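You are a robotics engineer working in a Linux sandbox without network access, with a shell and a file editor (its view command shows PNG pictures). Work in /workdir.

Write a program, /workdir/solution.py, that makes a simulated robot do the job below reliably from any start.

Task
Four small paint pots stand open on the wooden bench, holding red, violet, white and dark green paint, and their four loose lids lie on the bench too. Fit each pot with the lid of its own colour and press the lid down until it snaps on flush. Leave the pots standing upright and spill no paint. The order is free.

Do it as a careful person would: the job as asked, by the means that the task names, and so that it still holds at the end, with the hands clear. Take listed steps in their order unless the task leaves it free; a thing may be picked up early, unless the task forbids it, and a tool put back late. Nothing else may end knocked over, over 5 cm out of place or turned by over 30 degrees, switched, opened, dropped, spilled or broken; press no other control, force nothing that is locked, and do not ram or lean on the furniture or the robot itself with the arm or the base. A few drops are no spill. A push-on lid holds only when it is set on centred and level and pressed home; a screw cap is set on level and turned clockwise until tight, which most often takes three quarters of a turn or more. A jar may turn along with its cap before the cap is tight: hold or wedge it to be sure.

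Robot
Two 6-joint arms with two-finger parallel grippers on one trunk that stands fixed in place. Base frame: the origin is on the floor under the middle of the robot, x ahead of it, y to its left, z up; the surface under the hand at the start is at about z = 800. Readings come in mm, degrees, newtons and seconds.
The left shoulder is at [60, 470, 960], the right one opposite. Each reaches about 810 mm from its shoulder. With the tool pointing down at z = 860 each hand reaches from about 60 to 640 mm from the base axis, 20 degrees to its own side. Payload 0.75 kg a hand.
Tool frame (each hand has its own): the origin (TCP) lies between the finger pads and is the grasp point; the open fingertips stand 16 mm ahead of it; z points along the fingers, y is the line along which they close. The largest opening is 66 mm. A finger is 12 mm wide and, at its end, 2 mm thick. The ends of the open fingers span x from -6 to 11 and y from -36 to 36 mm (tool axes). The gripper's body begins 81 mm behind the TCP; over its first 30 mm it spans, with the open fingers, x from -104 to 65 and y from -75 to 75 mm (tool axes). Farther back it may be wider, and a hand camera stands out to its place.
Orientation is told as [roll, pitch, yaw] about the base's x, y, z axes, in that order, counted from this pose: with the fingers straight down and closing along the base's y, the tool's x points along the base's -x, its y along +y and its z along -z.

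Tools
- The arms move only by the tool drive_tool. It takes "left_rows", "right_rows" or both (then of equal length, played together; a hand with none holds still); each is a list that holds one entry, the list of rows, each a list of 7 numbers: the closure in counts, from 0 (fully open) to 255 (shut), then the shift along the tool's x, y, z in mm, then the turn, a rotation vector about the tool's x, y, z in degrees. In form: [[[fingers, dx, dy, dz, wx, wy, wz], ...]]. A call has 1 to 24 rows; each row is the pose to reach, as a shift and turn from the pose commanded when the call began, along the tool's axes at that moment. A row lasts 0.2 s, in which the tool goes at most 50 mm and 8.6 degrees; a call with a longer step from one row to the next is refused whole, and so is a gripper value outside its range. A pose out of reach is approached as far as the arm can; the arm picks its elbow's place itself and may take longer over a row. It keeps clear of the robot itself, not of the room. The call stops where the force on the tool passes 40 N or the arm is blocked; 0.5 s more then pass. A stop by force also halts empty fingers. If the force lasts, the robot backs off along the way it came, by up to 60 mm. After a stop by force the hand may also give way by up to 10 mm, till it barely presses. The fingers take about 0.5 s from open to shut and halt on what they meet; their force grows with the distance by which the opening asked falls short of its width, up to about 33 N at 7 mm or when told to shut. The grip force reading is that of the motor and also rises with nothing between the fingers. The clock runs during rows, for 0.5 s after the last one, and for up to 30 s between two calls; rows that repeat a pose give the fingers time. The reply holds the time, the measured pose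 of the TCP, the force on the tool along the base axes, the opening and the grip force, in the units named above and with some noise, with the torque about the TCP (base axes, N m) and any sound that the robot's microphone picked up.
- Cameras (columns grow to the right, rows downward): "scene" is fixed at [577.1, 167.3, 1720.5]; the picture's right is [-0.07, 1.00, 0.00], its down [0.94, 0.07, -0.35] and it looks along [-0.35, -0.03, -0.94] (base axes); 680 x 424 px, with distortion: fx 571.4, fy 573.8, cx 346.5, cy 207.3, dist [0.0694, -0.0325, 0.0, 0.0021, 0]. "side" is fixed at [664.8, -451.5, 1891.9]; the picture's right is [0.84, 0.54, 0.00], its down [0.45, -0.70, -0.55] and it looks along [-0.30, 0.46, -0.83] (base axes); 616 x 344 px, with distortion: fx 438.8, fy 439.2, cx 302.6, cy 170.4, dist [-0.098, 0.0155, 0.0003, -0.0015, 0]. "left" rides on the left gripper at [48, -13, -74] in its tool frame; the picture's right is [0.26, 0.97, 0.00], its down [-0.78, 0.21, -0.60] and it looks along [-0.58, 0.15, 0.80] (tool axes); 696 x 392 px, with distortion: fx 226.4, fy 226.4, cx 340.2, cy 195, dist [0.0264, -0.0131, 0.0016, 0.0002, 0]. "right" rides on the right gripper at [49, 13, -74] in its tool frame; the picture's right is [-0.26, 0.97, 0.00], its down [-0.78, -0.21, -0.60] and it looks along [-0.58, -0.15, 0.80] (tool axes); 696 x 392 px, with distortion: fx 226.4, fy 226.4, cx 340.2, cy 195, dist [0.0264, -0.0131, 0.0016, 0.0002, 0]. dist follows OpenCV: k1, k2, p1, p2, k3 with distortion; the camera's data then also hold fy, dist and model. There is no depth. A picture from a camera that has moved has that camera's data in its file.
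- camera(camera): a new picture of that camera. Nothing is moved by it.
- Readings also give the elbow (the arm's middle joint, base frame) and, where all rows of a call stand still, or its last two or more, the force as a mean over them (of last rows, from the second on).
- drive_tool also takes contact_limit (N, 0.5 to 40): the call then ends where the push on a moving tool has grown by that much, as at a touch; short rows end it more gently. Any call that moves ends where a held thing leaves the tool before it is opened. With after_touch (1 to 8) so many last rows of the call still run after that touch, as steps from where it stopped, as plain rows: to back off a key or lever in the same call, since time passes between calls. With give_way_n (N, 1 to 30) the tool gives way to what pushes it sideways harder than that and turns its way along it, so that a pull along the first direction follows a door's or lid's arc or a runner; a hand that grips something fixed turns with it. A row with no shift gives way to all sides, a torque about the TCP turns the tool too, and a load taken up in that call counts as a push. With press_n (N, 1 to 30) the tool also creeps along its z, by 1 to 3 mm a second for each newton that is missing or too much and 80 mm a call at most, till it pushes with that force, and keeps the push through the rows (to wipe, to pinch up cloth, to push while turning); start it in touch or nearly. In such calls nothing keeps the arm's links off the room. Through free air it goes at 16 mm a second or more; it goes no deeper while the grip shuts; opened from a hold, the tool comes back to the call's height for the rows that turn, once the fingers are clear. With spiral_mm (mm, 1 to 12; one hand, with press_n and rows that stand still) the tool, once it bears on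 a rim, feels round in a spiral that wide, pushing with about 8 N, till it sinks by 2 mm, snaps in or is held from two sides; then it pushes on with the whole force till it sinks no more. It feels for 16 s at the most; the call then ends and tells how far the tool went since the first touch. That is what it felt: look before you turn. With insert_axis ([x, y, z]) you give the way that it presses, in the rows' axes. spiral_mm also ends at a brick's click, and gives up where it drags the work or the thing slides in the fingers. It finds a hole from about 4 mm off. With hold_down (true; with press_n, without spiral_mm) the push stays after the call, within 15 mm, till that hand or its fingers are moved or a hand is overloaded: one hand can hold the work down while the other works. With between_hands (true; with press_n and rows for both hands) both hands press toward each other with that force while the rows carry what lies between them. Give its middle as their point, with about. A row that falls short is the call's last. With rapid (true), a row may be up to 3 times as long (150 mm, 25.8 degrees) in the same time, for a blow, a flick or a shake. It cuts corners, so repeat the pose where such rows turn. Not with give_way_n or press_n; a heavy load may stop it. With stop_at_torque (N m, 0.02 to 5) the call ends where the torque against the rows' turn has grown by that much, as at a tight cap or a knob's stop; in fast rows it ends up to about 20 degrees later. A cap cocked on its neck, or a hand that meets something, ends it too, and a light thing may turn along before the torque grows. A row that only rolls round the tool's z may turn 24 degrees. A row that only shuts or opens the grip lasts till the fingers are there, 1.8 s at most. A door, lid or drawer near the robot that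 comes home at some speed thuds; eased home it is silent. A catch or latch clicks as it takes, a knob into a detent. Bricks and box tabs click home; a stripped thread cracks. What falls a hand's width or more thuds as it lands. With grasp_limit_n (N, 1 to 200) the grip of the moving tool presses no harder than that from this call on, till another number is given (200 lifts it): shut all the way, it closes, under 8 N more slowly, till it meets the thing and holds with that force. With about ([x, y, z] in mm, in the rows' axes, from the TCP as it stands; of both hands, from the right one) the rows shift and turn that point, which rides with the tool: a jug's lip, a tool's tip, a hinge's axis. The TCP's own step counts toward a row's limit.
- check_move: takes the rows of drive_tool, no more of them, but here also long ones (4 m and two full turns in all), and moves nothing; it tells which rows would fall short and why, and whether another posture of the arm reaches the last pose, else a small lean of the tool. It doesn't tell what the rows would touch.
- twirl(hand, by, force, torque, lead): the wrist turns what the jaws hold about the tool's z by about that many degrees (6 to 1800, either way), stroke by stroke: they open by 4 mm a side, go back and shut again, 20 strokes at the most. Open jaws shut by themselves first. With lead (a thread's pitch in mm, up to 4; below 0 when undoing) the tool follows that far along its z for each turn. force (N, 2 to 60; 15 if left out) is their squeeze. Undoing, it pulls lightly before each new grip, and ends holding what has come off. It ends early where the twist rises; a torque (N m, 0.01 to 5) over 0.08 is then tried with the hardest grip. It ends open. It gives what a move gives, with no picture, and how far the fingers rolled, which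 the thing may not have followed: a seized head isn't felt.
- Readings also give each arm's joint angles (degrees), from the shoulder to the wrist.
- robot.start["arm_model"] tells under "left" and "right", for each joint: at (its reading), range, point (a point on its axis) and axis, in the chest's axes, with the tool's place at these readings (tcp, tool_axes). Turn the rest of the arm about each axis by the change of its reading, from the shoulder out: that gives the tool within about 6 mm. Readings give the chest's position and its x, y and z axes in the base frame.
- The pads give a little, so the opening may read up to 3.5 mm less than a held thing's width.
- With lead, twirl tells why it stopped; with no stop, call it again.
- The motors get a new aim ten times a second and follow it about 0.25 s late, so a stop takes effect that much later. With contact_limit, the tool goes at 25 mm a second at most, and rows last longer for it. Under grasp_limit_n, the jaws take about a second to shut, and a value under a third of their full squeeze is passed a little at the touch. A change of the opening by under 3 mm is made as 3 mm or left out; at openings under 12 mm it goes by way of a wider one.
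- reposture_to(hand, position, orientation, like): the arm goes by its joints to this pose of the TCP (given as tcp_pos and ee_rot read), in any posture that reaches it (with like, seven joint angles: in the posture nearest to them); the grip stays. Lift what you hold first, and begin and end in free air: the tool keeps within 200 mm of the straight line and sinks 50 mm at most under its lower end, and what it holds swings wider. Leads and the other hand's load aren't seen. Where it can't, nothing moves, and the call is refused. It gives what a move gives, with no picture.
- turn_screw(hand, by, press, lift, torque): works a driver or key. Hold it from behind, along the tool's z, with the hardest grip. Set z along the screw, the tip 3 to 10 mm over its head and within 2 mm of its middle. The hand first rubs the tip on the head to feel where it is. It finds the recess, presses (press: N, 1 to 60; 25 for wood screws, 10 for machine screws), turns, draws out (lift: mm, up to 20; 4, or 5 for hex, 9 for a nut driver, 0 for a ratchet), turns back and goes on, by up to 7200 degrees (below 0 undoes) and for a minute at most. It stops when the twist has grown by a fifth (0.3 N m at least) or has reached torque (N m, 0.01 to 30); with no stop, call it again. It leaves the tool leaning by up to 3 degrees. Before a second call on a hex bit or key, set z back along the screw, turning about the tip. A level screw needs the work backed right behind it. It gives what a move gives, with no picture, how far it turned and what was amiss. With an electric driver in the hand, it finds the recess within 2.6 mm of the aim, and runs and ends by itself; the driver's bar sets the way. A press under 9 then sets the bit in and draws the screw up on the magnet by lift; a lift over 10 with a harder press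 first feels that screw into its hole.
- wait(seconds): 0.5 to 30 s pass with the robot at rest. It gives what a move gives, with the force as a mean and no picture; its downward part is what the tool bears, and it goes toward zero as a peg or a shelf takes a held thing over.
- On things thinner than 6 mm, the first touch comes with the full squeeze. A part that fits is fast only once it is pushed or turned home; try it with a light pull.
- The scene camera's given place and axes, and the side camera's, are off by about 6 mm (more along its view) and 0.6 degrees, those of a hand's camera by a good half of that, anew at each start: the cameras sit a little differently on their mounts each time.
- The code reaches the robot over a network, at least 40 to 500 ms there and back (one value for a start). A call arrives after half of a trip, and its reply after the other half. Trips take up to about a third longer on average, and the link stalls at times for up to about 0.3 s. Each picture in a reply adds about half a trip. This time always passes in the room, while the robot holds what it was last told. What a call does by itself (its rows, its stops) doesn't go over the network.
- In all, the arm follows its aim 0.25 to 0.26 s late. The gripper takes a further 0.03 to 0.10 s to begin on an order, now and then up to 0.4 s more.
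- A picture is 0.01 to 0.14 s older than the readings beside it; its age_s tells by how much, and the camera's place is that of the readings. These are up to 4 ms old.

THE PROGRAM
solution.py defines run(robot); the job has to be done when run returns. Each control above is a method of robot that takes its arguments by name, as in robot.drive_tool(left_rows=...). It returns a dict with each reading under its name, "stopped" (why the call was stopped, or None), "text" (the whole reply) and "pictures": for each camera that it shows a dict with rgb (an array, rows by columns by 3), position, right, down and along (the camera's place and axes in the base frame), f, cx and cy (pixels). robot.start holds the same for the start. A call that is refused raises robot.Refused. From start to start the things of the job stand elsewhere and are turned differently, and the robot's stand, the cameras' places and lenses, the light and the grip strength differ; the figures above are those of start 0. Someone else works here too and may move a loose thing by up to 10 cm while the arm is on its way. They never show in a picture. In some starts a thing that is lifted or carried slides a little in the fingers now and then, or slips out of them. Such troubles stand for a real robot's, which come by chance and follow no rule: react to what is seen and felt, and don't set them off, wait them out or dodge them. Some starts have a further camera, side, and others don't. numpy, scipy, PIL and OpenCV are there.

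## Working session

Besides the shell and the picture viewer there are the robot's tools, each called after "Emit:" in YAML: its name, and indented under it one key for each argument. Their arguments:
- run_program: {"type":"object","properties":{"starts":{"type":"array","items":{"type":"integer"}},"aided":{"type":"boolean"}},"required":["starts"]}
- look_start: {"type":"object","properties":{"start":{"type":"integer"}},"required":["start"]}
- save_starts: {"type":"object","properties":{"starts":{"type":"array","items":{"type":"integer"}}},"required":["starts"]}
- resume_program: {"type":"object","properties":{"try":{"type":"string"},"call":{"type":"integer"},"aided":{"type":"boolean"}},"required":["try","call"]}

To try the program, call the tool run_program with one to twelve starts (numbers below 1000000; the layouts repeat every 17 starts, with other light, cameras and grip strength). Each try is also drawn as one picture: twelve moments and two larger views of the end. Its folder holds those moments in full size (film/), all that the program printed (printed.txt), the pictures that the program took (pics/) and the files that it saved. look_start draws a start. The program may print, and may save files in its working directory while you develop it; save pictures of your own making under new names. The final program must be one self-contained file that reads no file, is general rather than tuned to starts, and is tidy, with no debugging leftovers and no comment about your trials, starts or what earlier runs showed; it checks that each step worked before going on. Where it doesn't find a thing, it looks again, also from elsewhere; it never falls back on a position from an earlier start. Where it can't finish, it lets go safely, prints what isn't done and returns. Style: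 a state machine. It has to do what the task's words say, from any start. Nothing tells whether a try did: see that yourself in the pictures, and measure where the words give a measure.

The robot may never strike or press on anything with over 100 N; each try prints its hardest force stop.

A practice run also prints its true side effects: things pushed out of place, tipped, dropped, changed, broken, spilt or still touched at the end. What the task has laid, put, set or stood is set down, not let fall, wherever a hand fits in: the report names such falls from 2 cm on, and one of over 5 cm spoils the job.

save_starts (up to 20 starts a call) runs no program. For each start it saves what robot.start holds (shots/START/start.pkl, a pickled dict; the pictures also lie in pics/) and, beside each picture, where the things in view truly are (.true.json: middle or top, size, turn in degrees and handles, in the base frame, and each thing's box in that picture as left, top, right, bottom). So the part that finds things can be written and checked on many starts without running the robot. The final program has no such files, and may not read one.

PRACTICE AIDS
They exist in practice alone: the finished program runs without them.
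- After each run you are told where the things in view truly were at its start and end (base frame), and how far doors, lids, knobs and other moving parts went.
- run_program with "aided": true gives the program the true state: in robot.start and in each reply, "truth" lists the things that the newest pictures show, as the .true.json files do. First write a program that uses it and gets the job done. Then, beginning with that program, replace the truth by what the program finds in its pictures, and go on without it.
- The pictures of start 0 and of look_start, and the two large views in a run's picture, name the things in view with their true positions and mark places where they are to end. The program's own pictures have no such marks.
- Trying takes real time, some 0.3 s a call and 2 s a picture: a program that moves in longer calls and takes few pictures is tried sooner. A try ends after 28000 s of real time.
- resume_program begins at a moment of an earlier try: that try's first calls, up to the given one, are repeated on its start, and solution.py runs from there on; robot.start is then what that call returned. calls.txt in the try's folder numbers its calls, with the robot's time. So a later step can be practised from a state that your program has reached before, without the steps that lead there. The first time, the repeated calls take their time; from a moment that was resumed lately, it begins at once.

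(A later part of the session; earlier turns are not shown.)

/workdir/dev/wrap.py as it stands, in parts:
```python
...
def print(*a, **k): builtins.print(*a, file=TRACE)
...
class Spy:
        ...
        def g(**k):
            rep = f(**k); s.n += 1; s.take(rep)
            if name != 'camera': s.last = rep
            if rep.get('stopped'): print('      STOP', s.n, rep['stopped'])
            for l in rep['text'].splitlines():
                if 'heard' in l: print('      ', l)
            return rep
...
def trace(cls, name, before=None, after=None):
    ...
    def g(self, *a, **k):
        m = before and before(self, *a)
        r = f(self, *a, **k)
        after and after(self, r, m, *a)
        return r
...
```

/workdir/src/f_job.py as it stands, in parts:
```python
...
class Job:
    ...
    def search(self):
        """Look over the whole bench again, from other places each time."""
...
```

Emit:
run_program:
  starts: [63,64,65,66,67,68,70,71,72,73,74,75]
  aided: true

```text
start 63: the program ran to its end; ended at 616 s after 314 calls; force stops 0; side effects: none; picture: runs/026_start63/film.png
truly, at the start (base frame, mm): red paint pot middle [466.0, 175.0, 830.0], turned -156.0 degrees; violet paint pot middle [471.0, 70.0, 830.0], turned -69.0 degrees; white paint pot middle [460.0, -10.0, 830.0], turned 19.0 degrees; dark green paint pot middle [396.0, -256.0, 830.0], turned -98.0 degrees; violet pot lid middle [370.0, 220.0, 804.0], turned -90.0 degrees; red pot lid middle [370.0, 100.0, 804.0], turned -90.0 degrees; white pot lid middle [370.0, -140.0, 804.0], turned -90.0 degrees; fine brush middle [514.0, 39.0, 803.0], turned 99.0 degrees; dark green pot lid middle [370.0, -20.0, 804.0], turned -90.0 degrees; gessoed panel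 middle [615.0, 215.0, 809.0], turned -91.0 degrees; gilded panel middle [615.0, 75.0, 809.0], turned -89.0 degrees; bare lime panel middle [615.0, 355.0, 809.0], turned -88.0 degrees; gilding drawer middle [469.0, 107.0, 670.0], slid to 0.0 (shut 0.0, open 340.0); agate burnisher middle [518.0, -260.0, 806.0], turned 90.0 degrees; finished olive panel middle [615.0, -65.0, 809.0], turned -92.0 degrees; varnish brush middle [547.0, -273.0, 806.0], turned 90.0 degrees
truly, at the end (base frame, mm): red paint pot middle [466.0, 174.0, 830.0], turned -156.0 degrees; violet paint pot middle [470.0, 71.0, 830.0], turned -70.0 degrees; white paint pot middle [458.0, -12.0, 830.0], turned 19.0 degrees; dark green paint pot middle [396.0, -256.0, 830.0], turned -98.0 degrees; dark green pot lid middle [396.0, -256.0, 860.0], turned -98.0 degrees; red pot lid middle [466.0, 174.0, 860.0], turned -156.0 degrees; sanding block middle [570.0, -440.0, 815.0], turned 0.0 degrees; agate burnisher middle [518.0, -260.0, 806.0], turned 90.0 degrees; water mister trigger middle [575.0, -654.0, 980.0], turned to -0.0 degrees (shut 0.0, open 20.0); sponge middle [570.0, -520.0, 816.0]; varnish brush middle [547.0, -273.0, 806.0], turned 90.0 degrees; bole brush middle [575.0, -270.0, 805.0], turned 90.0 degrees; bare lime panel middle [615.0, 355.0, 809.0], turned -88.0 degrees; teaspoon middle [565.0, -585.0, 807.0], turned 0.0 degrees
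truly, parts that move: gilding drawer slides from 0 (shut) to 340 (open) mm: 0 at the start, 0 to 0 on the way, 0 at the end; water mister trigger turns from 0 (shut) to 20 (open) degrees: -0 at the start, -0 to -0 on the way, -0 at the end; light box power button slides from 0 (shut) to 2 (open) mm: -0 at the start, -0 to -0 on the way, -0 at the end; card drawer slides from 0 (shut) to 340 (open) mm: 0 at the start, 0 to 0 on the way, 0 at the end
4 flush; set_on: the lid is not seen between the fingers

start 64: the program ran to its end; ended at 508 s after 284 calls; force stops 1, the hardest at 40 N; side effects: none; picture: runs/026_start64/film.png
truly, at the start (base frame, mm): red paint pot middle [514.0, 351.0, 830.0], turned 171.0 degrees; violet paint pot middle [524.0, 225.0, 830.0], turned 127.0 degrees; white paint pot middle [509.0, 83.0, 830.0], turned -92.0 degrees; dark green paint pot middle [472.0, -192.0, 830.0], turned 168.0 degrees; violet pot lid middle [420.0, 270.0, 804.0], turned -90.0 degrees; red pot lid middle [420.0, 150.0, 804.0], turned -90.0 degrees; fine brush middle [466.0, 245.0, 803.0], turned -65.0 degrees; white pot lid middle [420.0, -90.0, 804.0], turned -90.0 degrees; dark green pot lid middle [420.0, 30.0, 804.0], turned -90.0 degrees; gessoed panel middle [665.0, 265.0, 809.0], turned -91.0 degrees; agate burnisher middle [568.0, -210.0, 806.0], turned 90.0 degrees; gilded panel middle [665.0, 125.0, 809.0], turned -89.0 degrees; varnish brush middle [597.0, -223.0, 806.0], turned 90.0 degrees; gilding drawer middle [519.0, 157.0, 670.0], slid to 0.0 (shut 0.0, open 340.0); bare lime panel middle [665.0, 405.0, 809.0], turned -88.0 degrees
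truly, at the end (base frame, mm): red paint pot middle [514.0, 350.0, 830.0], turned 171.0 degrees; violet paint pot middle [524.0, 225.0, 830.0], turned 127.0 degrees; white paint pot middle [506.0, 86.0, 830.0], turned -92.0 degrees; dark green paint pot middle [471.0, -193.0, 830.0], turned 168.0 degrees; red pot lid middle [514.0, 350.0, 860.0], turned -10.0 degrees; dark green pot lid middle [471.0, -193.0, 860.0], turned -101.0 degrees; fine brush middle [466.0, 245.0, 803.0], turned -66.0 degrees; violet pot lid middle [524.0, 225.0, 860.0], turned -143.0 degrees; water mister trigger middle [625.0, -604.0, 980.0], turned to -0.0 degrees (shut 0.0, open 20.0); sanding block middle [620.0, -390.0, 815.0], turned 0.0 degrees; sponge middle [620.0, -470.0, 816.0]
truly, parts that move: gilding drawer slides from 0 (shut) to 340 (open) mm: 0 at the start, 0 to 0 on the way, 0 at the end; water mister trigger turns from 0 (shut) to 20 (open) degrees: -0 at the start, -0 to -0 on the way, -0 at the end; brush drawer slides from 0 (shut) to 340 (open) mm: 0 at the start, 0 to 0 on the way, 0 at the end; light box power button slides from 0 (shut) to 2 (open) mm: -0 at the start, -0 to -0 on the way, -0 at the end; card drawer slides from 0 (shut) to 340 (open) mm: 0 at the start, 0 to 0 on the way, 0 at the end
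4 flush;

start 65: the program ran to its end; ended at 572 s after 270 calls; force stops 0; side effects: none; picture: runs/026_start65/film.png
truly, at the start (base frame, mm): red paint pot middle [464.0, 234.0, 830.0], turned 130.0 degrees; violet paint pot middle [470.0, 83.0, 830.0], turned 88.0 degrees; white paint pot middle [451.0, -40.0, 830.0], turned 66.0 degrees; dark green paint pot middle [457.0, -271.0, 830.0], turned -70.0 degrees; red pot lid middle [370.0, 100.0, 804.0], turned -90.0 degrees; fine brush middle [431.0, 127.0, 803.0], turned -89.0 degrees; violet pot lid middle [370.0, 220.0, 804.0], turned -90.0 degrees; dark green pot lid middle [370.0, -20.0, 804.0], turned -90.0 degrees; white pot lid middle [370.0, -140.0, 804.0], turned -90.0 degrees; agate burnisher middle [518.0, -260.0, 806.0], turned 90.0 degrees; gilded panel middle [615.0, 75.0, 809.0], turned -89.0 degrees; gessoed panel middle [615.0, 215.0, 809.0], turned -91.0 degrees; varnish brush middle [547.0, -273.0, 806.0], turned 90.0 degrees; bole brush middle [575.0, -270.0, 805.0], turned 90.0 degrees; finished olive panel middle [615.0, -65.0, 809.0], turned -92.0 degrees; flat gesso brush middle [625.0, -270.0, 808.0], turned 90.0 degrees
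truly, at the end (base frame, mm): red paint pot middle [464.0, 233.0, 830.0], turned 130.0 degrees; violet paint pot middle [469.0, 84.0, 830.0], turned 88.0 degrees; white paint pot middle [452.0, -39.0, 830.0], turned 66.0 degrees; dark green paint pot middle [454.0, -271.0, 830.0], turned -70.0 degrees; dark green pot lid middle [454.0, -271.0, 860.0], turned -69.0 degrees; red pot lid middle [464.0, 233.0, 860.0], turned -140.0 degrees; agate burnisher middle [518.0, -260.0, 806.0], turned 90.0 degrees; sanding block middle [570.0, -440.0, 815.0], turned 0.0 degrees; varnish brush middle [547.0, -273.0, 806.0], turned 90.0 degrees; sponge middle [570.0, -520.0, 816.0]; fine brush middle [431.0, 127.0, 803.0], turned -89.0 degrees; bole brush middle [575.0, -270.0, 805.0], turned 90.0 degrees; bare lime panel middle [615.0, 355.0, 809.0], turned -88.0 degrees; violet pot lid middle [469.0, 84.0, 860.0], turned -93.0 degrees; drying rack middle [630.0, 570.0, 850.0], turned -90.0 degrees
truly, parts that move: light box power button slides from 0 (shut) to 2 (open) mm: -0 at the start, -0 to -0 on the way, -0 at the end; water mister trigger turns from 0 (shut) to 20 (open) degrees: -0 at the start, -0 to -0 on the way, -0 at the end
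4 flush;

start 66: the program ran to its end; ended at 529 s after 292 calls; force stops 0; side effects: none; picture: runs/026_start66/film.png
truly, at the start (base frame, mm): red paint pot middle [458.0, 320.0, 830.0], turned 16.0 degrees; violet paint pot middle [456.0, 176.0, 830.0], turned -101.0 degrees; white paint pot middle [444.0, -12.0, 830.0], turned -33.0 degrees; dark green paint pot middle [389.0, -217.0, 830.0], turned 44.0 degrees; white pot lid middle [370.0, -140.0, 804.0], turned -90.0 degrees; dark green pot lid middle [370.0, -20.0, 804.0], turned -90.0 degrees; violet pot lid middle [370.0, 220.0, 804.0], turned -90.0 degrees; red pot lid middle [370.0, 100.0, 804.0], turned -90.0 degrees; agate burnisher middle [518.0, -260.0, 806.0], turned 90.0 degrees; fine brush middle [487.0, 123.0, 803.0], turned 73.0 degrees; varnish brush middle [547.0, -273.0, 806.0], turned 90.0 degrees; finished olive panel middle [615.0, -65.0, 809.0], turned -92.0 degrees; bole brush middle [575.0, -270.0, 805.0], turned 90.0 degrees; gilded panel middle [615.0, 75.0, 809.0], turned -89.0 degrees; flat gesso brush middle [625.0, -270.0, 808.0], turned 90.0 degrees; gessoed panel middle [615.0, 215.0, 809.0], turned -91.0 degrees
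truly, at the end (base frame, mm): red paint pot middle [457.0, 320.0, 830.0], turned 16.0 degrees; violet paint pot middle [455.0, 177.0, 830.0], turned -102.0 degrees; white paint pot middle [443.0, -8.0, 830.0], turned -32.0 degrees; dark green paint pot middle [389.0, -218.0, 830.0], turned 44.0 degrees; red pot lid middle [457.0, 320.0, 860.0], turned 16.0 degrees; dark green pot lid middle [389.0, -218.0, 860.0], turned -46.0 degrees; violet pot lid middle [455.0, 177.0, 860.0], turned -102.0 degrees; sanding block middle [570.0, -440.0, 815.0], turned 0.0 degrees; agate burnisher middle [518.0, -260.0, 806.0], turned 90.0 degrees; water mister trigger middle [575.0, -654.0, 980.0], turned to -0.0 degrees (shut 0.0, open 20.0); sponge middle [570.0, -520.0, 816.0]; varnish brush middle [547.0, -273.0, 806.0], turned 90.0 degrees; bole brush middle [575.0, -270.0, 805.0], turned 90.0 degrees; bare lime panel middle [615.0, 355.0, 809.0], turned -88.0 degrees; drying rack middle [630.0, 570.0, 850.0], turned -90.0 degrees; teaspoon middle [565.0, -585.0, 807.0], turned 0.0 degrees
truly, parts that move: water mister trigger turns from 0 (shut) to 20 (open) degrees: -0 at the start, -0 to -0 on the way, -0 at the end; light box power button slides from 0 (shut) to 2 (open) mm: -0 at the start, -0 to -0 on the way, -0 at the end
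4 flush;

start 67: the program ran to its end; ended at 521 s after 266 calls; force stops 0; side effects: none; picture: runs/026_start67/film.png
truly, at the start (base frame, mm): red paint pot middle [474.0, 305.0, 830.0], turned 163.0 degrees; violet paint pot middle [477.0, 167.0, 830.0], turned -82.0 degrees; white paint pot middle [440.0, 84.0, 830.0], turned -178.0 degrees; dark green paint pot middle [445.0, -122.0, 830.0], turned -65.0 degrees; white pot lid middle [370.0, -90.0, 804.0], turned -90.0 degrees; dark green pot lid middle [370.0, 30.0, 804.0], turned -90.0 degrees; violet pot lid middle [370.0, 270.0, 804.0], turned -90.0 degrees; red pot lid middle [370.0, 150.0, 804.0], turned -90.0 degrees; agate burnisher middle [518.0, -210.0, 806.0], turned 90.0 degrees; fine brush middle [520.0, 130.0, 803.0], turned 93.0 degrees; gessoed panel middle [615.0, 265.0, 809.0], turned -91.0 degrees; bare lime panel middle [615.0, 405.0, 809.0], turned -88.0 degrees; varnish brush middle [547.0, -223.0, 806.0], turned 90.0 degrees; bole brush middle [575.0, -220.0, 805.0], turned 90.0 degrees; finished olive panel middle [615.0, -15.0, 809.0], turned -92.0 degrees; gilded panel middle [615.0, 125.0, 809.0], turned -89.0 degrees
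truly, at the end (base frame, mm): red paint pot middle [472.0, 306.0, 830.0], turned 163.0 degrees; violet paint pot middle [477.0, 167.0, 830.0], turned -82.0 degrees; white paint pot middle [440.0, 85.0, 830.0], turned -178.0 degrees; dark green paint pot middle [443.0, -124.0, 830.0], turned -64.0 degrees; red pot lid middle [472.0, 306.0, 860.0], turned -16.0 degrees; water mister trigger middle [575.0, -604.0, 980.0], turned to -0.0 degrees (shut 0.0, open 20.0); violet pot lid middle [477.0, 167.0, 860.0], turned -83.0 degrees; sanding block middle [570.0, -390.0, 815.0], turned 0.0 degrees; sponge middle [570.0, -470.0, 816.0]; dark green pot lid middle [443.0, -124.0, 860.0], turned -155.0 degrees; agate burnisher middle [518.0, -210.0, 806.0], turned 90.0 degrees; white pot lid middle [440.0, 85.0, 860.0], turned -88.0 degrees; water mister middle [575.0, -635.0, 912.0], turned -90.0 degrees; teaspoon middle [565.0, -535.0, 807.0], turned 0.0 degrees; varnish brush middle [547.0, -223.0, 806.0], turned 90.0 degrees; stirring stick middle [515.0, -660.0, 802.0], turned -90.0 degrees
truly, parts that move: card drawer slides from 0 (shut) to 340 (open) mm: 0 at the start, 0 to 0 on the way, 0 at the end; water mister trigger turns from 0 (shut) to 20 (open) degrees: -0 at the start, -0 to -0 on the way, -0 at the end; gilding drawer slides from 0 (shut) to 340 (open) mm: 0 at the start, 0 to 0 on the way, 0 at the end; light box power button slides from 0 (shut) to 2 (open) mm: -0 at the start, -0 to -0 on the way, -0 at the end
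4 flush;

start 68: the program ran to its end; ended at 482 s after 271 calls; force stops 0; side effects: none; picture: runs/026_start68/film.png
truly, at the start (base frame, mm): red paint pot middle [411.0, 381.0, 830.0], turned -137.0 degrees; violet paint pot middle [467.0, 197.0, 830.0], turned 81.0 degrees; white paint pot middle [472.0, 10.0, 830.0], turned 154.0 degrees; dark green paint pot middle [460.0, -117.0, 830.0], turned -94.0 degrees; white pot lid middle [370.0, -90.0, 804.0], turned -90.0 degrees; dark green pot lid middle [370.0, 30.0, 804.0], turned -90.0 degrees; violet pot lid middle [370.0, 270.0, 804.0], turned -90.0 degrees; fine brush middle [436.0, 242.0, 803.0], turned -105.0 degrees; red pot lid middle [370.0, 150.0, 804.0], turned -90.0 degrees; agate burnisher middle [518.0, -210.0, 806.0], turned 90.0 degrees; finished olive panel middle [615.0, -15.0, 809.0], turned -92.0 degrees; varnish brush middle [547.0, -223.0, 806.0], turned 90.0 degrees; gessoed panel middle [615.0, 265.0, 809.0], turned -91.0 degrees; bole brush middle [575.0, -220.0, 805.0], turned 90.0 degrees; gilded panel middle [615.0, 125.0, 809.0], turned -89.0 degrees; bare lime panel middle [615.0, 405.0, 809.0], turned -88.0 degrees
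truly, at the end (base frame, mm): red paint pot middle [412.0, 381.0, 830.0], turned -137.0 degrees; violet paint pot middle [466.0, 198.0, 830.0], turned 81.0 degrees; white paint pot middle [472.0, 8.0, 830.0], turned 153.0 degrees; dark green paint pot middle [458.0, -119.0, 830.0], turned -94.0 degrees; red pot lid middle [412.0, 381.0, 860.0], turned -137.0 degrees; fine brush middle [436.0, 242.0, 803.0], turned -105.0 degrees; violet pot lid middle [466.0, 198.0, 860.0], turned -10.0 degrees; water mister trigger middle [575.0, -604.0, 980.0], turned to -0.0 degrees (shut 0.0, open 20.0); sanding block middle [570.0, -390.0, 815.0], turned 0.0 degrees; sponge middle [570.0, -470.0, 816.0]; dark green pot lid middle [458.0, -119.0, 860.0], turned -94.0 degrees; agate burnisher middle [518.0, -210.0, 806.0], turned 90.0 degrees; water mister middle [575.0, -635.0, 912.0], turned -90.0 degrees; teaspoon middle [565.0, -535.0, 807.0], turned 0.0 degrees; varnish brush middle [547.0, -223.0, 806.0], turned 90.0 degrees; stirring stick middle [515.0, -660.0, 802.0], turned -90.0 degrees
truly, parts that move: water mister trigger turns from 0 (shut) to 20 (open) degrees: -0 at the start, -0 to -0 on the way, -0 at the end; light box power button slides from 0 (shut) to 2 (open) mm: -0 at the start, -0 to -0 on the way, -0 at the end
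4 flush;

start 70: the program ran to its end; ended at 534 s after 261 calls; force stops 0; side effects: none; picture: runs/026_start70/film.png
truly, at the start (base frame, mm): red paint pot middle [466.0, 331.0, 830.0], turned 89.0 degrees; violet paint pot middle [453.0, 77.0, 830.0], turned -90.0 degrees; white paint pot middle [451.0, -81.0, 830.0], turned 18.0 degrees; dark green paint pot middle [423.0, -256.0, 830.0], turned -3.0 degrees; violet pot lid middle [370.0, 220.0, 804.0], turned -90.0 degrees; red pot lid middle [370.0, 100.0, 804.0], turned -90.0 degrees; white pot lid middle [370.0, -140.0, 804.0], turned -90.0 degrees; dark green pot lid middle [370.0, -20.0, 804.0], turned -90.0 degrees; fine brush middle [490.0, 34.0, 803.0], turned 85.0 degrees; agate burnisher middle [518.0, -260.0, 806.0], turned 90.0 degrees; gessoed panel middle [615.0, 215.0, 809.0], turned -91.0 degrees; varnish brush middle [547.0, -273.0, 806.0], turned 90.0 degrees; gilded panel middle [615.0, 75.0, 809.0], turned -89.0 degrees; bole brush middle [575.0, -270.0, 805.0], turned 90.0 degrees; gilding drawer middle [469.0, 107.0, 670.0], slid to 0.0 (shut 0.0, open 340.0); finished olive panel middle [615.0, -65.0, 809.0], turned -92.0 degrees
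truly, at the end (base frame, mm): red paint pot middle [466.0, 331.0, 830.0], turned 89.0 degrees; violet paint pot middle [453.0, 78.0, 830.0], turned -90.0 degrees; white paint pot middle [449.0, -83.0, 830.0], turned 18.0 degrees; dark green paint pot middle [422.0, -257.0, 830.0], turned -3.0 degrees; red pot lid middle [466.0, 331.0, 860.0], turned -90.0 degrees; dark green pot lid middle [422.0, -257.0, 860.0], turned -93.0 degrees; agate burnisher middle [518.0, -260.0, 806.0], turned 90.0 degrees; sanding block middle [570.0, -440.0, 815.0], turned 0.0 degrees; water mister trigger middle [575.0, -654.0, 980.0], turned to -0.0 degrees (shut 0.0, open 20.0); sponge middle [570.0, -520.0, 816.0]; varnish brush middle [547.0, -273.0, 806.0], turned 90.0 degrees; violet pot lid middle [453.0, 78.0, 860.0], turned -90.0 degrees; white pot lid middle [449.0, -83.0, 860.0], turned -72.0 degrees; bole brush middle [575.0, -270.0, 805.0], turned 90.0 degrees; bare lime panel middle [615.0, 355.0, 809.0], turned -88.0 degrees
truly, parts that move: gilding drawer slides from 0 (shut) to 340 (open) mm: 0 at the start, 0 to 0 on the way, 0 at the end; brush drawer slides from 0 (shut) to 340 (open) mm: 0 at the start, 0 to 0 on the way, 0 at the end; water mister trigger turns from 0 (shut) to 20 (open) degrees: -0 at the start, -0 to -0 on the way, -0 at the end; light box power button slides from 0 (shut) to 2 (open) mm: -0 at the start, -0 to -0 on the way, -0 at the end; card drawer slides from 0 (shut) to 340 (open) mm: 0 at the start, 0 to 0 on the way, 0 at the end
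4 flush;

start 71: the simulator could not run this start; take another

start 72: the simulator could not run this start; take another

start 73: the program ran to its end; ended at 478 s after 268 calls; force stops 0; side effects: none; picture: runs/026_start73/film.png
truly, at the start (base frame, mm): red paint pot middle [369.0, 249.0, 830.0], turned -28.0 degrees; violet paint pot middle [454.0, 80.0, 830.0], turned 135.0 degrees; white paint pot middle [461.0, -91.0, 830.0], turned 76.0 degrees; dark green paint pot middle [442.0, -185.0, 830.0], turned 171.0 degrees; violet pot lid middle [370.0, 170.0, 804.0], turned -90.0 degrees; fine brush middle [390.0, 89.0, 803.0], turned -45.0 degrees; red pot lid middle [370.0, 50.0, 804.0], turned -90.0 degrees; dark green pot lid middle [370.0, -70.0, 804.0], turned -90.0 degrees; white pot lid middle [370.0, -190.0, 804.0], turned -90.0 degrees; gessoed panel middle [615.0, 165.0, 809.0], turned -91.0 degrees; bare lime panel middle [615.0, 305.0, 809.0], turned -88.0 degrees; gilded panel middle [615.0, 25.0, 809.0], turned -89.0 degrees; gilding drawer middle [469.0, 57.0, 670.0], slid to 0.0 (shut 0.0, open 340.0); agate burnisher middle [518.0, -310.0, 806.0], turned 90.0 degrees; brush drawer middle [469.0, 412.0, 670.0], slid to 0.0 (shut 0.0, open 340.0); finished olive panel middle [615.0, -115.0, 809.0], turned -92.0 degrees
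truly, at the end (base frame, mm): red paint pot middle [369.0, 250.0, 830.0], turned -29.0 degrees; violet paint pot middle [453.0, 81.0, 830.0], turned 135.0 degrees; white paint pot middle [460.0, -91.0, 830.0], turned 77.0 degrees; dark green paint pot middle [442.0, -186.0, 830.0], turned 171.0 degrees; red pot lid middle [369.0, 250.0, 860.0], turned -118.0 degrees; dark green pot lid middle [442.0, -186.0, 860.0], turned -9.0 degrees; agate burnisher middle [518.0, -310.0, 806.0], turned 90.0 degrees; varnish brush middle [547.0, -323.0, 806.0], turned 90.0 degrees; sanding block middle [570.0, -490.0, 815.0], turned 0.0 degrees; bole brush middle [575.0, -320.0, 805.0], turned 90.0 degrees; sponge middle [570.0, -570.0, 816.0]; white pot lid middle [460.0, -91.0, 860.0], turned -14.0 degrees; drying rack middle [630.0, 520.0, 850.0], turned -90.0 degrees; violet pot lid middle [453.0, 81.0, 860.0], turned 135.0 degrees; fine brush middle [390.0, 89.0, 803.0], turned -45.0 degrees; water mister trigger middle [575.0, -704.0, 980.0], turned to -0.0 degrees (shut 0.0, open 20.0)
truly, parts that move: gilding drawer slides from 0 (shut) to 340 (open) mm: 0 at the start, 0 to 0 on the way, 0 at the end; brush drawer slides from 0 (shut) to 340 (open) mm: 0 at the start, 0 to 0 on the way, 0 at the end; water mister trigger turns from 0 (shut) to 20 (open) degrees: -0 at the start, -0 to -0 on the way, -0 at the end; light box power button slides from 0 (shut) to 2 (open) mm: -0 at the start, -0 to -0 on the way, -0 at the end; card drawer slides from 0 (shut) to 340 (open) mm: 0 at the start, 0 to 0 on the way, 0 at the end
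4 flush;

start 74: the program ran to its end; ended at 588 s after 285 calls; force stops 1, the hardest at 40 N; side effects: none; picture: runs/026_start74/film.png
truly, at the start (base frame, mm): red paint pot middle [466.0, 250.0, 830.0], turned -172.0 degrees; violet paint pot middle [467.0, 94.0, 830.0], turned -2.0 degrees; white paint pot middle [482.0, -12.0, 830.0], turned 148.0 degrees; dark green paint pot middle [453.0, -145.0, 830.0], turned -123.0 degrees; dark green pot lid middle [370.0, -70.0, 804.0], turned -90.0 degrees; white pot lid middle [370.0, -190.0, 804.0], turned -90.0 degrees; red pot lid middle [370.0, 50.0, 804.0], turned -90.0 degrees; violet pot lid middle [370.0, 170.0, 804.0], turned -90.0 degrees; agate burnisher middle [518.0, -310.0, 806.0], turned 90.0 degrees; finished olive panel middle [615.0, -115.0, 809.0], turned -92.0 degrees; fine brush middle [518.0, 136.0, 817.0], turned 173.0 degrees; varnish brush middle [547.0, -323.0, 806.0], turned 90.0 degrees; gilded panel middle [615.0, 25.0, 809.0], turned -89.0 degrees; bole brush middle [575.0, -320.0, 805.0], turned 90.0 degrees; flat gesso brush middle [625.0, -320.0, 808.0], turned 90.0 degrees; gessoed panel middle [615.0, 165.0, 809.0], turned -91.0 degrees
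truly, at the end (base frame, mm): red paint pot middle [465.0, 251.0, 830.0], turned -171.0 degrees; violet paint pot middle [464.0, 94.0, 830.0], turned -1.0 degrees; white paint pot middle [482.0, -14.0, 830.0], turned 146.0 degrees; dark green paint pot middle [453.0, -145.0, 830.0], turned -123.0 degrees; red pot lid middle [465.0, 251.0, 860.0], turned -171.0 degrees; agate burnisher middle [518.0, -310.0, 806.0], turned 90.0 degrees; dark green pot lid middle [453.0, -145.0, 860.0], turned -123.0 degrees; varnish brush middle [547.0, -323.0, 806.0], turned 90.0 degrees; sanding block middle [570.0, -490.0, 815.0], turned 0.0 degrees; bole brush middle [575.0, -320.0, 805.0], turned 90.0 degrees; sponge middle [570.0, -570.0, 816.0]; violet pot lid middle [464.0, 94.0, 860.0], turned -93.0 degrees; drying rack middle [630.0, 520.0, 850.0], turned -90.0 degrees; water mister trigger middle [575.0, -704.0, 980.0], turned to -0.0 degrees (shut 0.0, open 20.0)
truly, parts that move: water mister trigger turns from 0 (shut) to 20 (open) degrees: -0 at the start, -0 to -0 on the way, -0 at the end; light box power button slides from 0 (shut) to 2 (open) mm: -0 at the start, -0 to -0 on the way, -0 at the end
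4 flush;

start 75: the program ran to its end; ended at 574 s after 294 calls; force stops 0; side effects: none; picture: runs/026_start75/film.png
truly, at the start (base frame, mm): red paint pot middle [412.0, 343.0, 830.0], turned -63.0 degrees; violet paint pot middle [490.0, 149.0, 830.0], turned 89.0 degrees; white paint pot middle [518.0, 74.0, 830.0], turned 113.0 degrees; dark green paint pot middle [524.0, -12.0, 830.0], turned -141.0 degrees; dark green pot lid middle [420.0, 30.0, 804.0], turned -90.0 degrees; white pot lid middle [420.0, -90.0, 804.0], turned -90.0 degrees; violet pot lid middle [420.0, 270.0, 804.0], turned -90.0 degrees; red pot lid middle [419.0, 150.0, 804.0], turned -91.0 degrees; fine brush middle [454.0, 189.0, 803.0], turned -96.0 degrees; agate burnisher middle [568.0, -210.0, 806.0], turned 90.0 degrees; finished olive panel middle [665.0, -15.0, 809.0], turned -92.0 degrees; varnish brush middle [597.0, -223.0, 806.0], turned 90.0 degrees; gessoed panel middle [665.0, 265.0, 809.0], turned -91.0 degrees; bole brush middle [625.0, -220.0, 805.0], turned 90.0 degrees; gilded panel middle [665.0, 125.0, 809.0], turned -89.0 degrees; bare lime panel middle [665.0, 405.0, 809.0], turned -88.0 degrees
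truly, at the end (base frame, mm): red paint pot middle [411.0, 344.0, 830.0], turned -64.0 degrees; violet paint pot middle [488.0, 150.0, 830.0], turned 89.0 degrees; white paint pot middle [515.0, 77.0, 830.0], turned 111.0 degrees; dark green paint pot middle [523.0, -11.0, 830.0], turned -140.0 degrees; red pot lid middle [411.0, 344.0, 860.0], turned -153.0 degrees; fine brush middle [454.0, 189.0, 803.0], turned -96.0 degrees; violet pot lid middle [488.0, 150.0, 860.0], turned 89.0 degrees; water mister trigger middle [625.0, -604.0, 980.0], turned to -0.0 degrees (shut 0.0, open 20.0); sanding block middle [620.0, -390.0, 815.0], turned 0.0 degrees; sponge middle [620.0, -470.0, 816.0]
truly, parts that move: water mister trigger turns from 0 (shut) to 20 (open) degrees: -0 at the start, -0 to -0 on the way, -0 at the end; light box power button slides from 0 (shut) to 2 (open) mm: -0 at the start, -0 to -0 on the way, -0 at the end; card drawer slides from 0 (shut) to 340 (open) mm: 0 at the start, 0 to 0 on the way, 0 at the end
4 flush;
```

```bash
cd /workdir; for s in 64 74; do echo == $s; grep -B5 -A6 STOP runs/026_start$s/trace.txt | cut -c1-190; done; echo == 63; grep -B9 -A3 "not seen between" runs/026_start63/trace.txt | cut -c1-190; cd dev; python3 t48.py 026; cat > t50.py <<'EOF'
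import re,glob,sys,numpy as np
np.set_printoptions(precision=2,suppress=True,linewidth=200)
like=[];chk=[]
for r in sys.argv[1:]:
  for d in sorted(glob.glob(f'/workdir/runs/{r}_*/trace.txt')):
    st=''
    for l in open(d):
        if l.startswith('['): st=l.split()[1]; col=l.split()[2]
        m=re.search(r'look (\d+) lid-goal.* w[\d.]+ \[([^]]+)\]',l)
        if m: like.append((max(map(float,m.group(2).split(','))),d.split('/')[-2],m.group(1),st,col))
        m=re.search(r'recognise \[([^]]+)\] (None|\[([^]]*)\])',l)
        if m and st=='check':
            s=sorted(map(float,m.group(1).split(','))); g=np.array(m.group(3).split(),float) if m.group(3) else np.full(6,np.nan)
            chk.append([2*s[-1]-s[-2],g[2],np.hypot(g[3],g[4])])
print(sorted(like)[:14]); c=np.array(chk); print(len(c),np.sort(c[:,0])[:6],np.sort(c[:,1])[[0,1,2,-5,-4,-3,-2,-1]],np.sort(c[:,2])[-6:])
EOF
python3 t50.py 025 026
```

```text
== 64
    look 211 lid-goal [-0.65  0.53  0.75  0.16  0.21  0.29] grip [-1.1 -0.5 -0.7 -0.4  0.2 -0.3] w52.8 [0.65, 0.65] T [-1.  0.] z 861.0 tilt 0 dyaw 0.0 pot [524.0, 225.0, 830.0] 0
    bear 14 F[-1.9  1.2 10. ] moved [-0.1  0.3 -0.3] dq [-0.   -0.13  0.3  -0.06 -0.3   0.02]
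    look 214 lid-goal [-0.56  0.57  0.44  0.14  0.17  0.32] grip [-1.1 -0.5 -0.7 -0.4  0.3 -0.2] w52.8 [0.66, 0.66] T [-1.  0.] z 861.0 tilt 0 dyaw 0.0 pot [524.0, 225.0, 830.0] 0
    bear 20 F[-16.6   7.4   9.2] moved [-0.1   0.2  -0.31] dq [-0.02  0.15 -0.21  0.02  0.28 -0.03]
    look 217 lid-goal [-0.61  0.63  0.66  0.12  0.46  0.31] grip [-1.1 -0.5 -0.7 -0.5  0.2 -0.3] w52.8 [0.65, 0.65] T [-1.  0.] z 861.0 tilt 0 dyaw 0.0 pot [524.0, 225.0, 830.0] 0
      STOP 218 stopped in row 6 (left hand): the force on the tool passed its limit at 40 N (the readings are from after the stop); the commanded pose is now the measured one
       heard: snap
    bear 26 F[ 7.1 -4.2  2.6] moved [ 0.3  0.1 -2.1] dq [-0.02  0.18  0.09 -0.   -0.27 -0.02]
[219] release violet left (0, 0.8, '') 
[221] check violet left (0, 0.8, '') 
    look 223  w65.6 [] T [0. 0.] z 860.0 tilt 0 dyaw 0.0 pot [524.0, 225.0, 830.0] 0
    recognise [0.7, 0.27, 0.26, 0.26] [-0.    0.14  0.04  0.01  0.62  0.26]
== 74
    look 166 lid-goal [-0.45 -0.73  1.2   0.36 -0.22 -0.44] grip [-0.4  1.2 -2.5  0.4 -2.7 -2.9] w52.5 [0.62, 0.62] T [0. 0.] z 861.0 tilt 0 dyaw 1.0 pot [481.0, -13.0, 830.0] 0
    bear 14 F[-3.1 -2.   8.6] moved [-2.06 -1.22 -3.03] dq [ 0.09  0.19  0.04 -0.17  0.57  0.25]
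    look 169 lid-goal [-0.93 -1.66  0.83  0.12 -0.33 -0.61] grip [-0.3  1.2 -2.5  0.2 -3.1 -3. ] w52.5 [0.63, 0.63] T [0. 0.] z 861.0 tilt 0 dyaw 1.0 pot [480.0, -14.0, 830.0] 0
    bear 20 F[-0.3  0.1 10.9] moved [-2.06 -1.33 -3.44] dq [ 0.08  0.27 -0.07 -0.18  0.7   0.16]
    look 172 lid-goal [-1.18 -1.88  0.91  0.09 -0.8  -0.33] grip [-0.3  1.1 -2.  -0.2 -3.4 -2.9] w52.5 [0.65, 0.65] T [0. 0.] z 861.0 tilt 1 dyaw 1.0 pot [480.0, -14.0, 830.0] 0
      STOP 173 stopped in row 5 (right hand): the force on the tool passed its limit at 40 N (the readings are from after the stop); the commanded pose is now the measured one
       heard: snap
    bear 26 F[-1.  -0.7 -0.3] moved [-2.88 -2.6  -7.44] dq [ 0.09  0.33  0.54 -0.28  0.31  0.23]
[174] release white right (24, 2.1, '') 
[176] check white right (24, 2.1, '') 
    look 178  w65.6 [] T [0. 0.] z 860.0 tilt 0 dyaw 1.0 pot [482.0, -14.0, 830.0] 0
    recognise [0.68, 0.25, 0.23, 0.29] [-0.47 -1.77  0.92  0.3   0.41 -0.81]
== 63
    measure [ 367.08 -145.31  807.42] gap [ 0.08 -0.31  0.42  0.06 -0.07 -1.45]
      share 0.94
    bear 0 F[-5.1 -7.7  4.4] moved [ 0.67 -0.39  6.52] dq [-0.15 -0.97  0.16  0.29  0.3  -0.18]
    bear 0 F[-10.4 -13.3  11. ] moved [ 1.36  0.81 10.49] dq [-0.01 -1.45  0.15 -0.09  0.37 -0.32]
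    look 138 lid-goal [ 0.57  1.25 -0.38  0.14 -0.42 -1.76] grip [-0.9 -0.6 -2.5  0.2 -0.1 -0.2] w52.6 [0.35, 0.69] 
[139] bring white right (16, 2.3, '') 
    look 142 lid-goal [-2.06  3.23 24.26 -7.61 22.75 -0.46] grip [-12.9   3.   -5.9   0.4  23.7  -0.5] w52.6 [0.14, 0.31] 
    measure [459.05 -17.55 860.98] gap [-0.18 -0.03  0.01 -0.    0.   -0.42]
[142] set_on white right (16, 2.3, '') c0.8 q[51. 47. 53. -6. 64. 34.]
set_on: the lid is not seen between the fingers
[150] recover white right (16, 2.3, '') 
[150] put_down white right (16, 2.3, '') 
     bare (array([310.,  25.]), np.float64(3.9)) left 24
41 presses 40 snapped; forces (array([ 8, 14, 20, 26]), array([ 2, 14, 18,  6]))
ok run state F off0 z0 maxoff maxtilt zlast
True 026_start64 [208] press violet left (0, 0.8, '')  26 [0.6 0.9 0.9 0.5 0.7]
True 026_start64 [268] press white left (36, 4.4, '')  26 [1.  0.6 3.1 0.7 0.6]
True 026_start65 [150] press dark green right (0, 1.4, '')  14 [0.6 3.2 1.1 2.6 0.9]
False 026_start66 [103] press dark green right (0, 1.5, '')  20 [0.9 3.7 1.1 1.  3. ]
True 026_start66 [230] press violet left (0, 0.5, '')  8 [0.8 1.  0.8 2.3 1. ]
True 026_start66 [276] press white left (36, 3.5, '')  26 [0.2 3.5 2.6 1.1 0.3]
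True 026_start67 [201] press red left (8, 0.5, '')  26 [0.7 1.2 0.8 0.4 0.3]
True 026_start68 [261] press red left (0, 0.2, '')  14 [1.6 0.9 1.7 3.  0.7]
True 026_start73 [99] press white right (8, 0.5, '')  26 [0.5 4.3 1.5 0.9 0.8]
True 026_start74 [163] press white right (24, 2.1, '')  26 [0.9 4.1 2.2 0.8 0.9]
[(0.29, '026_start63', '204', 'press', 'white'), (0.29, '026_start63', '207', 'press', 'white'), (0.3, '025_start61', '160', 'set_on', 'red'), (0.31, '025_start61', '166', 'set_on', 'red'), (0.31, '026_start63', '142', 'bring', 'white'), (0.32, '025_start61', '169', 'set_on', 'red'), (0.32, '025_start61', '172', 'press', 'red'), (0.32, '025_start61', '175', 'press', 'red'), (0.32, '026_start63', '198', 'set_on', 'white'), (0.32, '026_start63', '201', 'set_on', 'white'), (0.33, '026_start63', '184', 'bring', 'white'), (0.34, '025_start50', '382', 'turn_over', 'white'), (0.36, '026_start70', '140', 'bring', 'white'), (0.37, '026_start70', '151', 'set_on', 'white')]
84 [0.63 0.68 0.7  0.72 0.73 0.75] [-1.2  -1.13 -1.04  0.59  0.65  0.8   0.92  1.45] [1.02 1.07 1.07 1.25 2.02 4.54]
```

```bash
cd /workdir; ls; wc -l src/*; cat dev/mk.sh; cat dev/wrap.py
```

```text
dev
pics
runs
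shots
solution.py
src
src_bak1
src_bak2
start0
  198 src/a_geom.py
  193 src/b_cam.py
  292 src/c_see.py
  286 src/d_arm.py
  127 src/e_plan.py
  471 src/f_job.py
 1567 total
#!/bin/sh
cd /workdir; cat src/*.py "$@" > solution.py; python3 -c "import ast;ast.parse(open('solution.py').read())"


# ======== development wrapper
import pickle, sys, time, traceback
np.set_printoptions(precision=2, suppress=True, linewidth=220)
import builtins, io, re
TRACE = io.StringIO()
def print(*a, **k): builtins.print(*a, file=TRACE)
LOG = []; TRUTH = {}; JOB = [None]; LIKE = []
class Spy:
    def __init__(s, r): s.r = r; s.start = r.start; s.Refused = r.Refused; s.n = 0; s.take(r.start)
    def take(s, rep):
        for t in rep.get('truth') or []: TRUTH[t['name']] = t
    def __getattr__(s, name):
        f = getattr(s.r, name)
        def g(**k):
            rep = f(**k); s.n += 1; s.take(rep)
            if name != 'camera': s.last = rep
            if rep.get('stopped'): print('      STOP', s.n, rep['stopped'])
            for l in rep['text'].splitlines():
                if 'heard' in l: print('      ', l)
            return rep
        return g
def truth(c):
    l, p = TRUTH.get(f'{c} pot lid'), TRUTH.get(f'{c} paint pot')
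    return '' if not (l and p) else f"T {np.array(l['centre'][:2]) - p['centre'][:2]} z {l['centre'][2]} tilt {l.get('tilt')} dyaw {square_angle(l['yaw'] - p['yaw'])} pot {p['centre']} {p.get('tilt')}"
def trace(cls, name, before=None, after=None):
    f = cls[name] if isinstance(cls, dict) else getattr(cls, name)
    def g(self, *a, **k):
        m = before and before(self, *a)
        r = f(self, *a, **k)
        after and after(self, r, m, *a)
        return r
    g.__name__ = name
    if isinstance(cls, dict): cls[name] = g
    else: setattr(cls, name, g)
def lidstate(a):
    j = JOB[0]
    if a.grip is None or j.station is None: return ''
    g = pose_gap(j.station.lid, a.tool @ a.grip); d = pose_gap(np.eye(4), inverse(planned_grip(j.plan.lean)) @ a.grip)
    return f'lid-goal {g} grip {d.round(1)}'
STATES = 'prepare choose search find_lid grasp find_pot bring turn_over set_on press regrip release check recover put_down finish'.split()
def on_state(j, n):
    STATE[0] = n
    print(f'[{j.robot.n}] {n}', j.colour, j.arm.hand, j.plan and (j.plan.lean, round(float(j.plan.cost), 1), 'RELAY' * j.plan.relay), '' if j.station is None or n not in ('grasp', 'set_on') else f'c{j.station.cost:.1f} q{j.station.joints.round()}')
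STATE = [None]
for n in STATES: trace(Job, n, before=lambda j, n=n: on_state(j, n))
def on_look(a, v, m):
    j = JOB[0]; st = sys._getframe(2).f_code.co_name
    LOG.append(dict(kind='look', n=a.robot.n, hand=a.hand, state=STATE[0], colour=j.colour, view={k: x for k, x in v.__dict__.items() if k not in ('looks', 'spots', 'grey')}, grip=a.grip, grip0=m, opening=a.opening, values=a.calibration.values.copy(), shift=a.calibration.shift,
                    goal=j.station and j.station.lid, pot=j.pot, lean=j.plan and j.plan.lean, truth=dict(TRUTH)))
    if st != 'tour' and sys._getframe(3).f_code.co_name != 'tour': print(f'    look {a.robot.n}', lidstate(a), f'w{a.opening}', LIKE, truth(j.colour) if STATE[0] in ('set_on', 'press', 'regrip', 'check') else '')
    LIKE.clear()
trace(Arm, 'look', before=lambda a: a.grip, after=on_look)
def on_bear(a, r, m, posture, force=0):
    F = np.array(a.robot.last[a.hand + '_contact_force'])
    LOG.append(dict(kind='bear', n=a.robot.n, hand=a.hand, posture=posture, force=force, aim=a.aim, joints=a.joints, edges=a.edges.copy(), F=F, M=a.robot.last[a.hand + '_moment']))
    print(f'    bear {force} F{F} moved {pose_gap(a.tool_at(posture), a.tool)[:3]} dq {a.joints - posture}')
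trace(Arm, 'bear', after=on_bear); trace(Arm, 'settle', after=on_bear)
trace(Arm, 'send', after=lambda a, r, m, *x: LOG.append(dict(kind='send', n=a.robot.n, ok=r, hand=a.hand, aim=a.aim, joints=a.joints, held=a.grip is not None, w=a.opening)))
trace(LidFace, 'fit', after=lambda f, r, m, *x: LIKE.append(round(float(r[1]), 2)))
def on_recognise(faces, r, m, view, guess, reach):
    print('    recognise', LIKE, None if r[0] is None else pose_gap(guess, r[1])); LIKE.clear()
trace(globals(), 'recognise', after=on_recognise)
def on_measure(views, r, m, place, *a):
    print('    measure', None if r is None else f'{r[:3, 3]} gap {pose_gap(place, r)}')
trace(globals(), 'measure_pot', after=on_measure); trace(globals(), 'measure_lid', after=lambda v, r, m, place: (on_measure(v, r[0], m, place), print('      share', round(r[1], 2))))
trace(globals(), 'is_underside', after=lambda v, r, m, *a: r and print('      UNDERSIDE'))
def on_line(a, r, m, goal):
    print(f'    line_up {a.robot.n - m} calls', pose_gap(goal, a.tool_at(a.landing(a.joints, goal)) @ a.grip), 'gap', ((a.tool @ a.grip) - goal)[2, 3].round(1))
trace(Arm, 'line_up', before=lambda a, g: a.robot.n, after=on_line)
trace(Arm, 'reach', before=lambda a, g: a.robot.n, after=lambda a, r, m, goal: print(f'    reach {a.hand} {a.robot.n - m} calls', pose_gap(goal, a.tool), a.joints.round()))
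def on_note(b, r, m, sightings):
    if STATE[0] in ('prepare', 'search'):
        print('     seen', ' '.join(f'{s.shape.name[:3]}{len(s.shape.name)}/{str(s.colour)[:3]}{s.place[:2, 3].astype(int).tolist()}{s.score:.2f}' for s in sightings))
        print('     pots', {c[:3]: p[:2, 3].astype(int).tolist() for c, p in b.pots.items()}, 'lids', {c[:3]: p[:3, 3].astype(int).tolist() for c, p in b.lids.items()})
trace(Bench, 'note', after=on_note)
trace(Calibration, 'move_by', after=lambda c, r, m, shift: print('     shift', shift))
trace(Bench, 'bare_station', after=lambda b, r, m, *a: print('     bare', r and (r.lid[:2, 3], round(r.cost, 1)), a[3].arm.hand, a[3].lean))
def run(robot):
    spy = Spy(robot); JOB[0] = Job(spy); t = time.time()
    try: JOB[0].run()
    except Exception: traceback.print_exc(file=TRACE)
    finally:
        print('calls', spy.n, 'real', round(time.time() - t), {k: v for k, v in JOB[0].count.items() if k in ('setback', 'search') or k[0] in ('pick', 'relay')})
        pickle.dump(dict(start=robot.start, log=LOG), open('log2.pkl', 'wb'))
        open('trace.txt', 'w').write(TRACE.getvalue())
        lines = TRACE.getvalue().splitlines()
        builtins.print(sum('sits flush' in l for l in lines), 'flush;', '; '.join(l.strip()[:70] for l in lines if re.match(r'[a-z_]+: |Not |Traceback', l))[-700:])
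```

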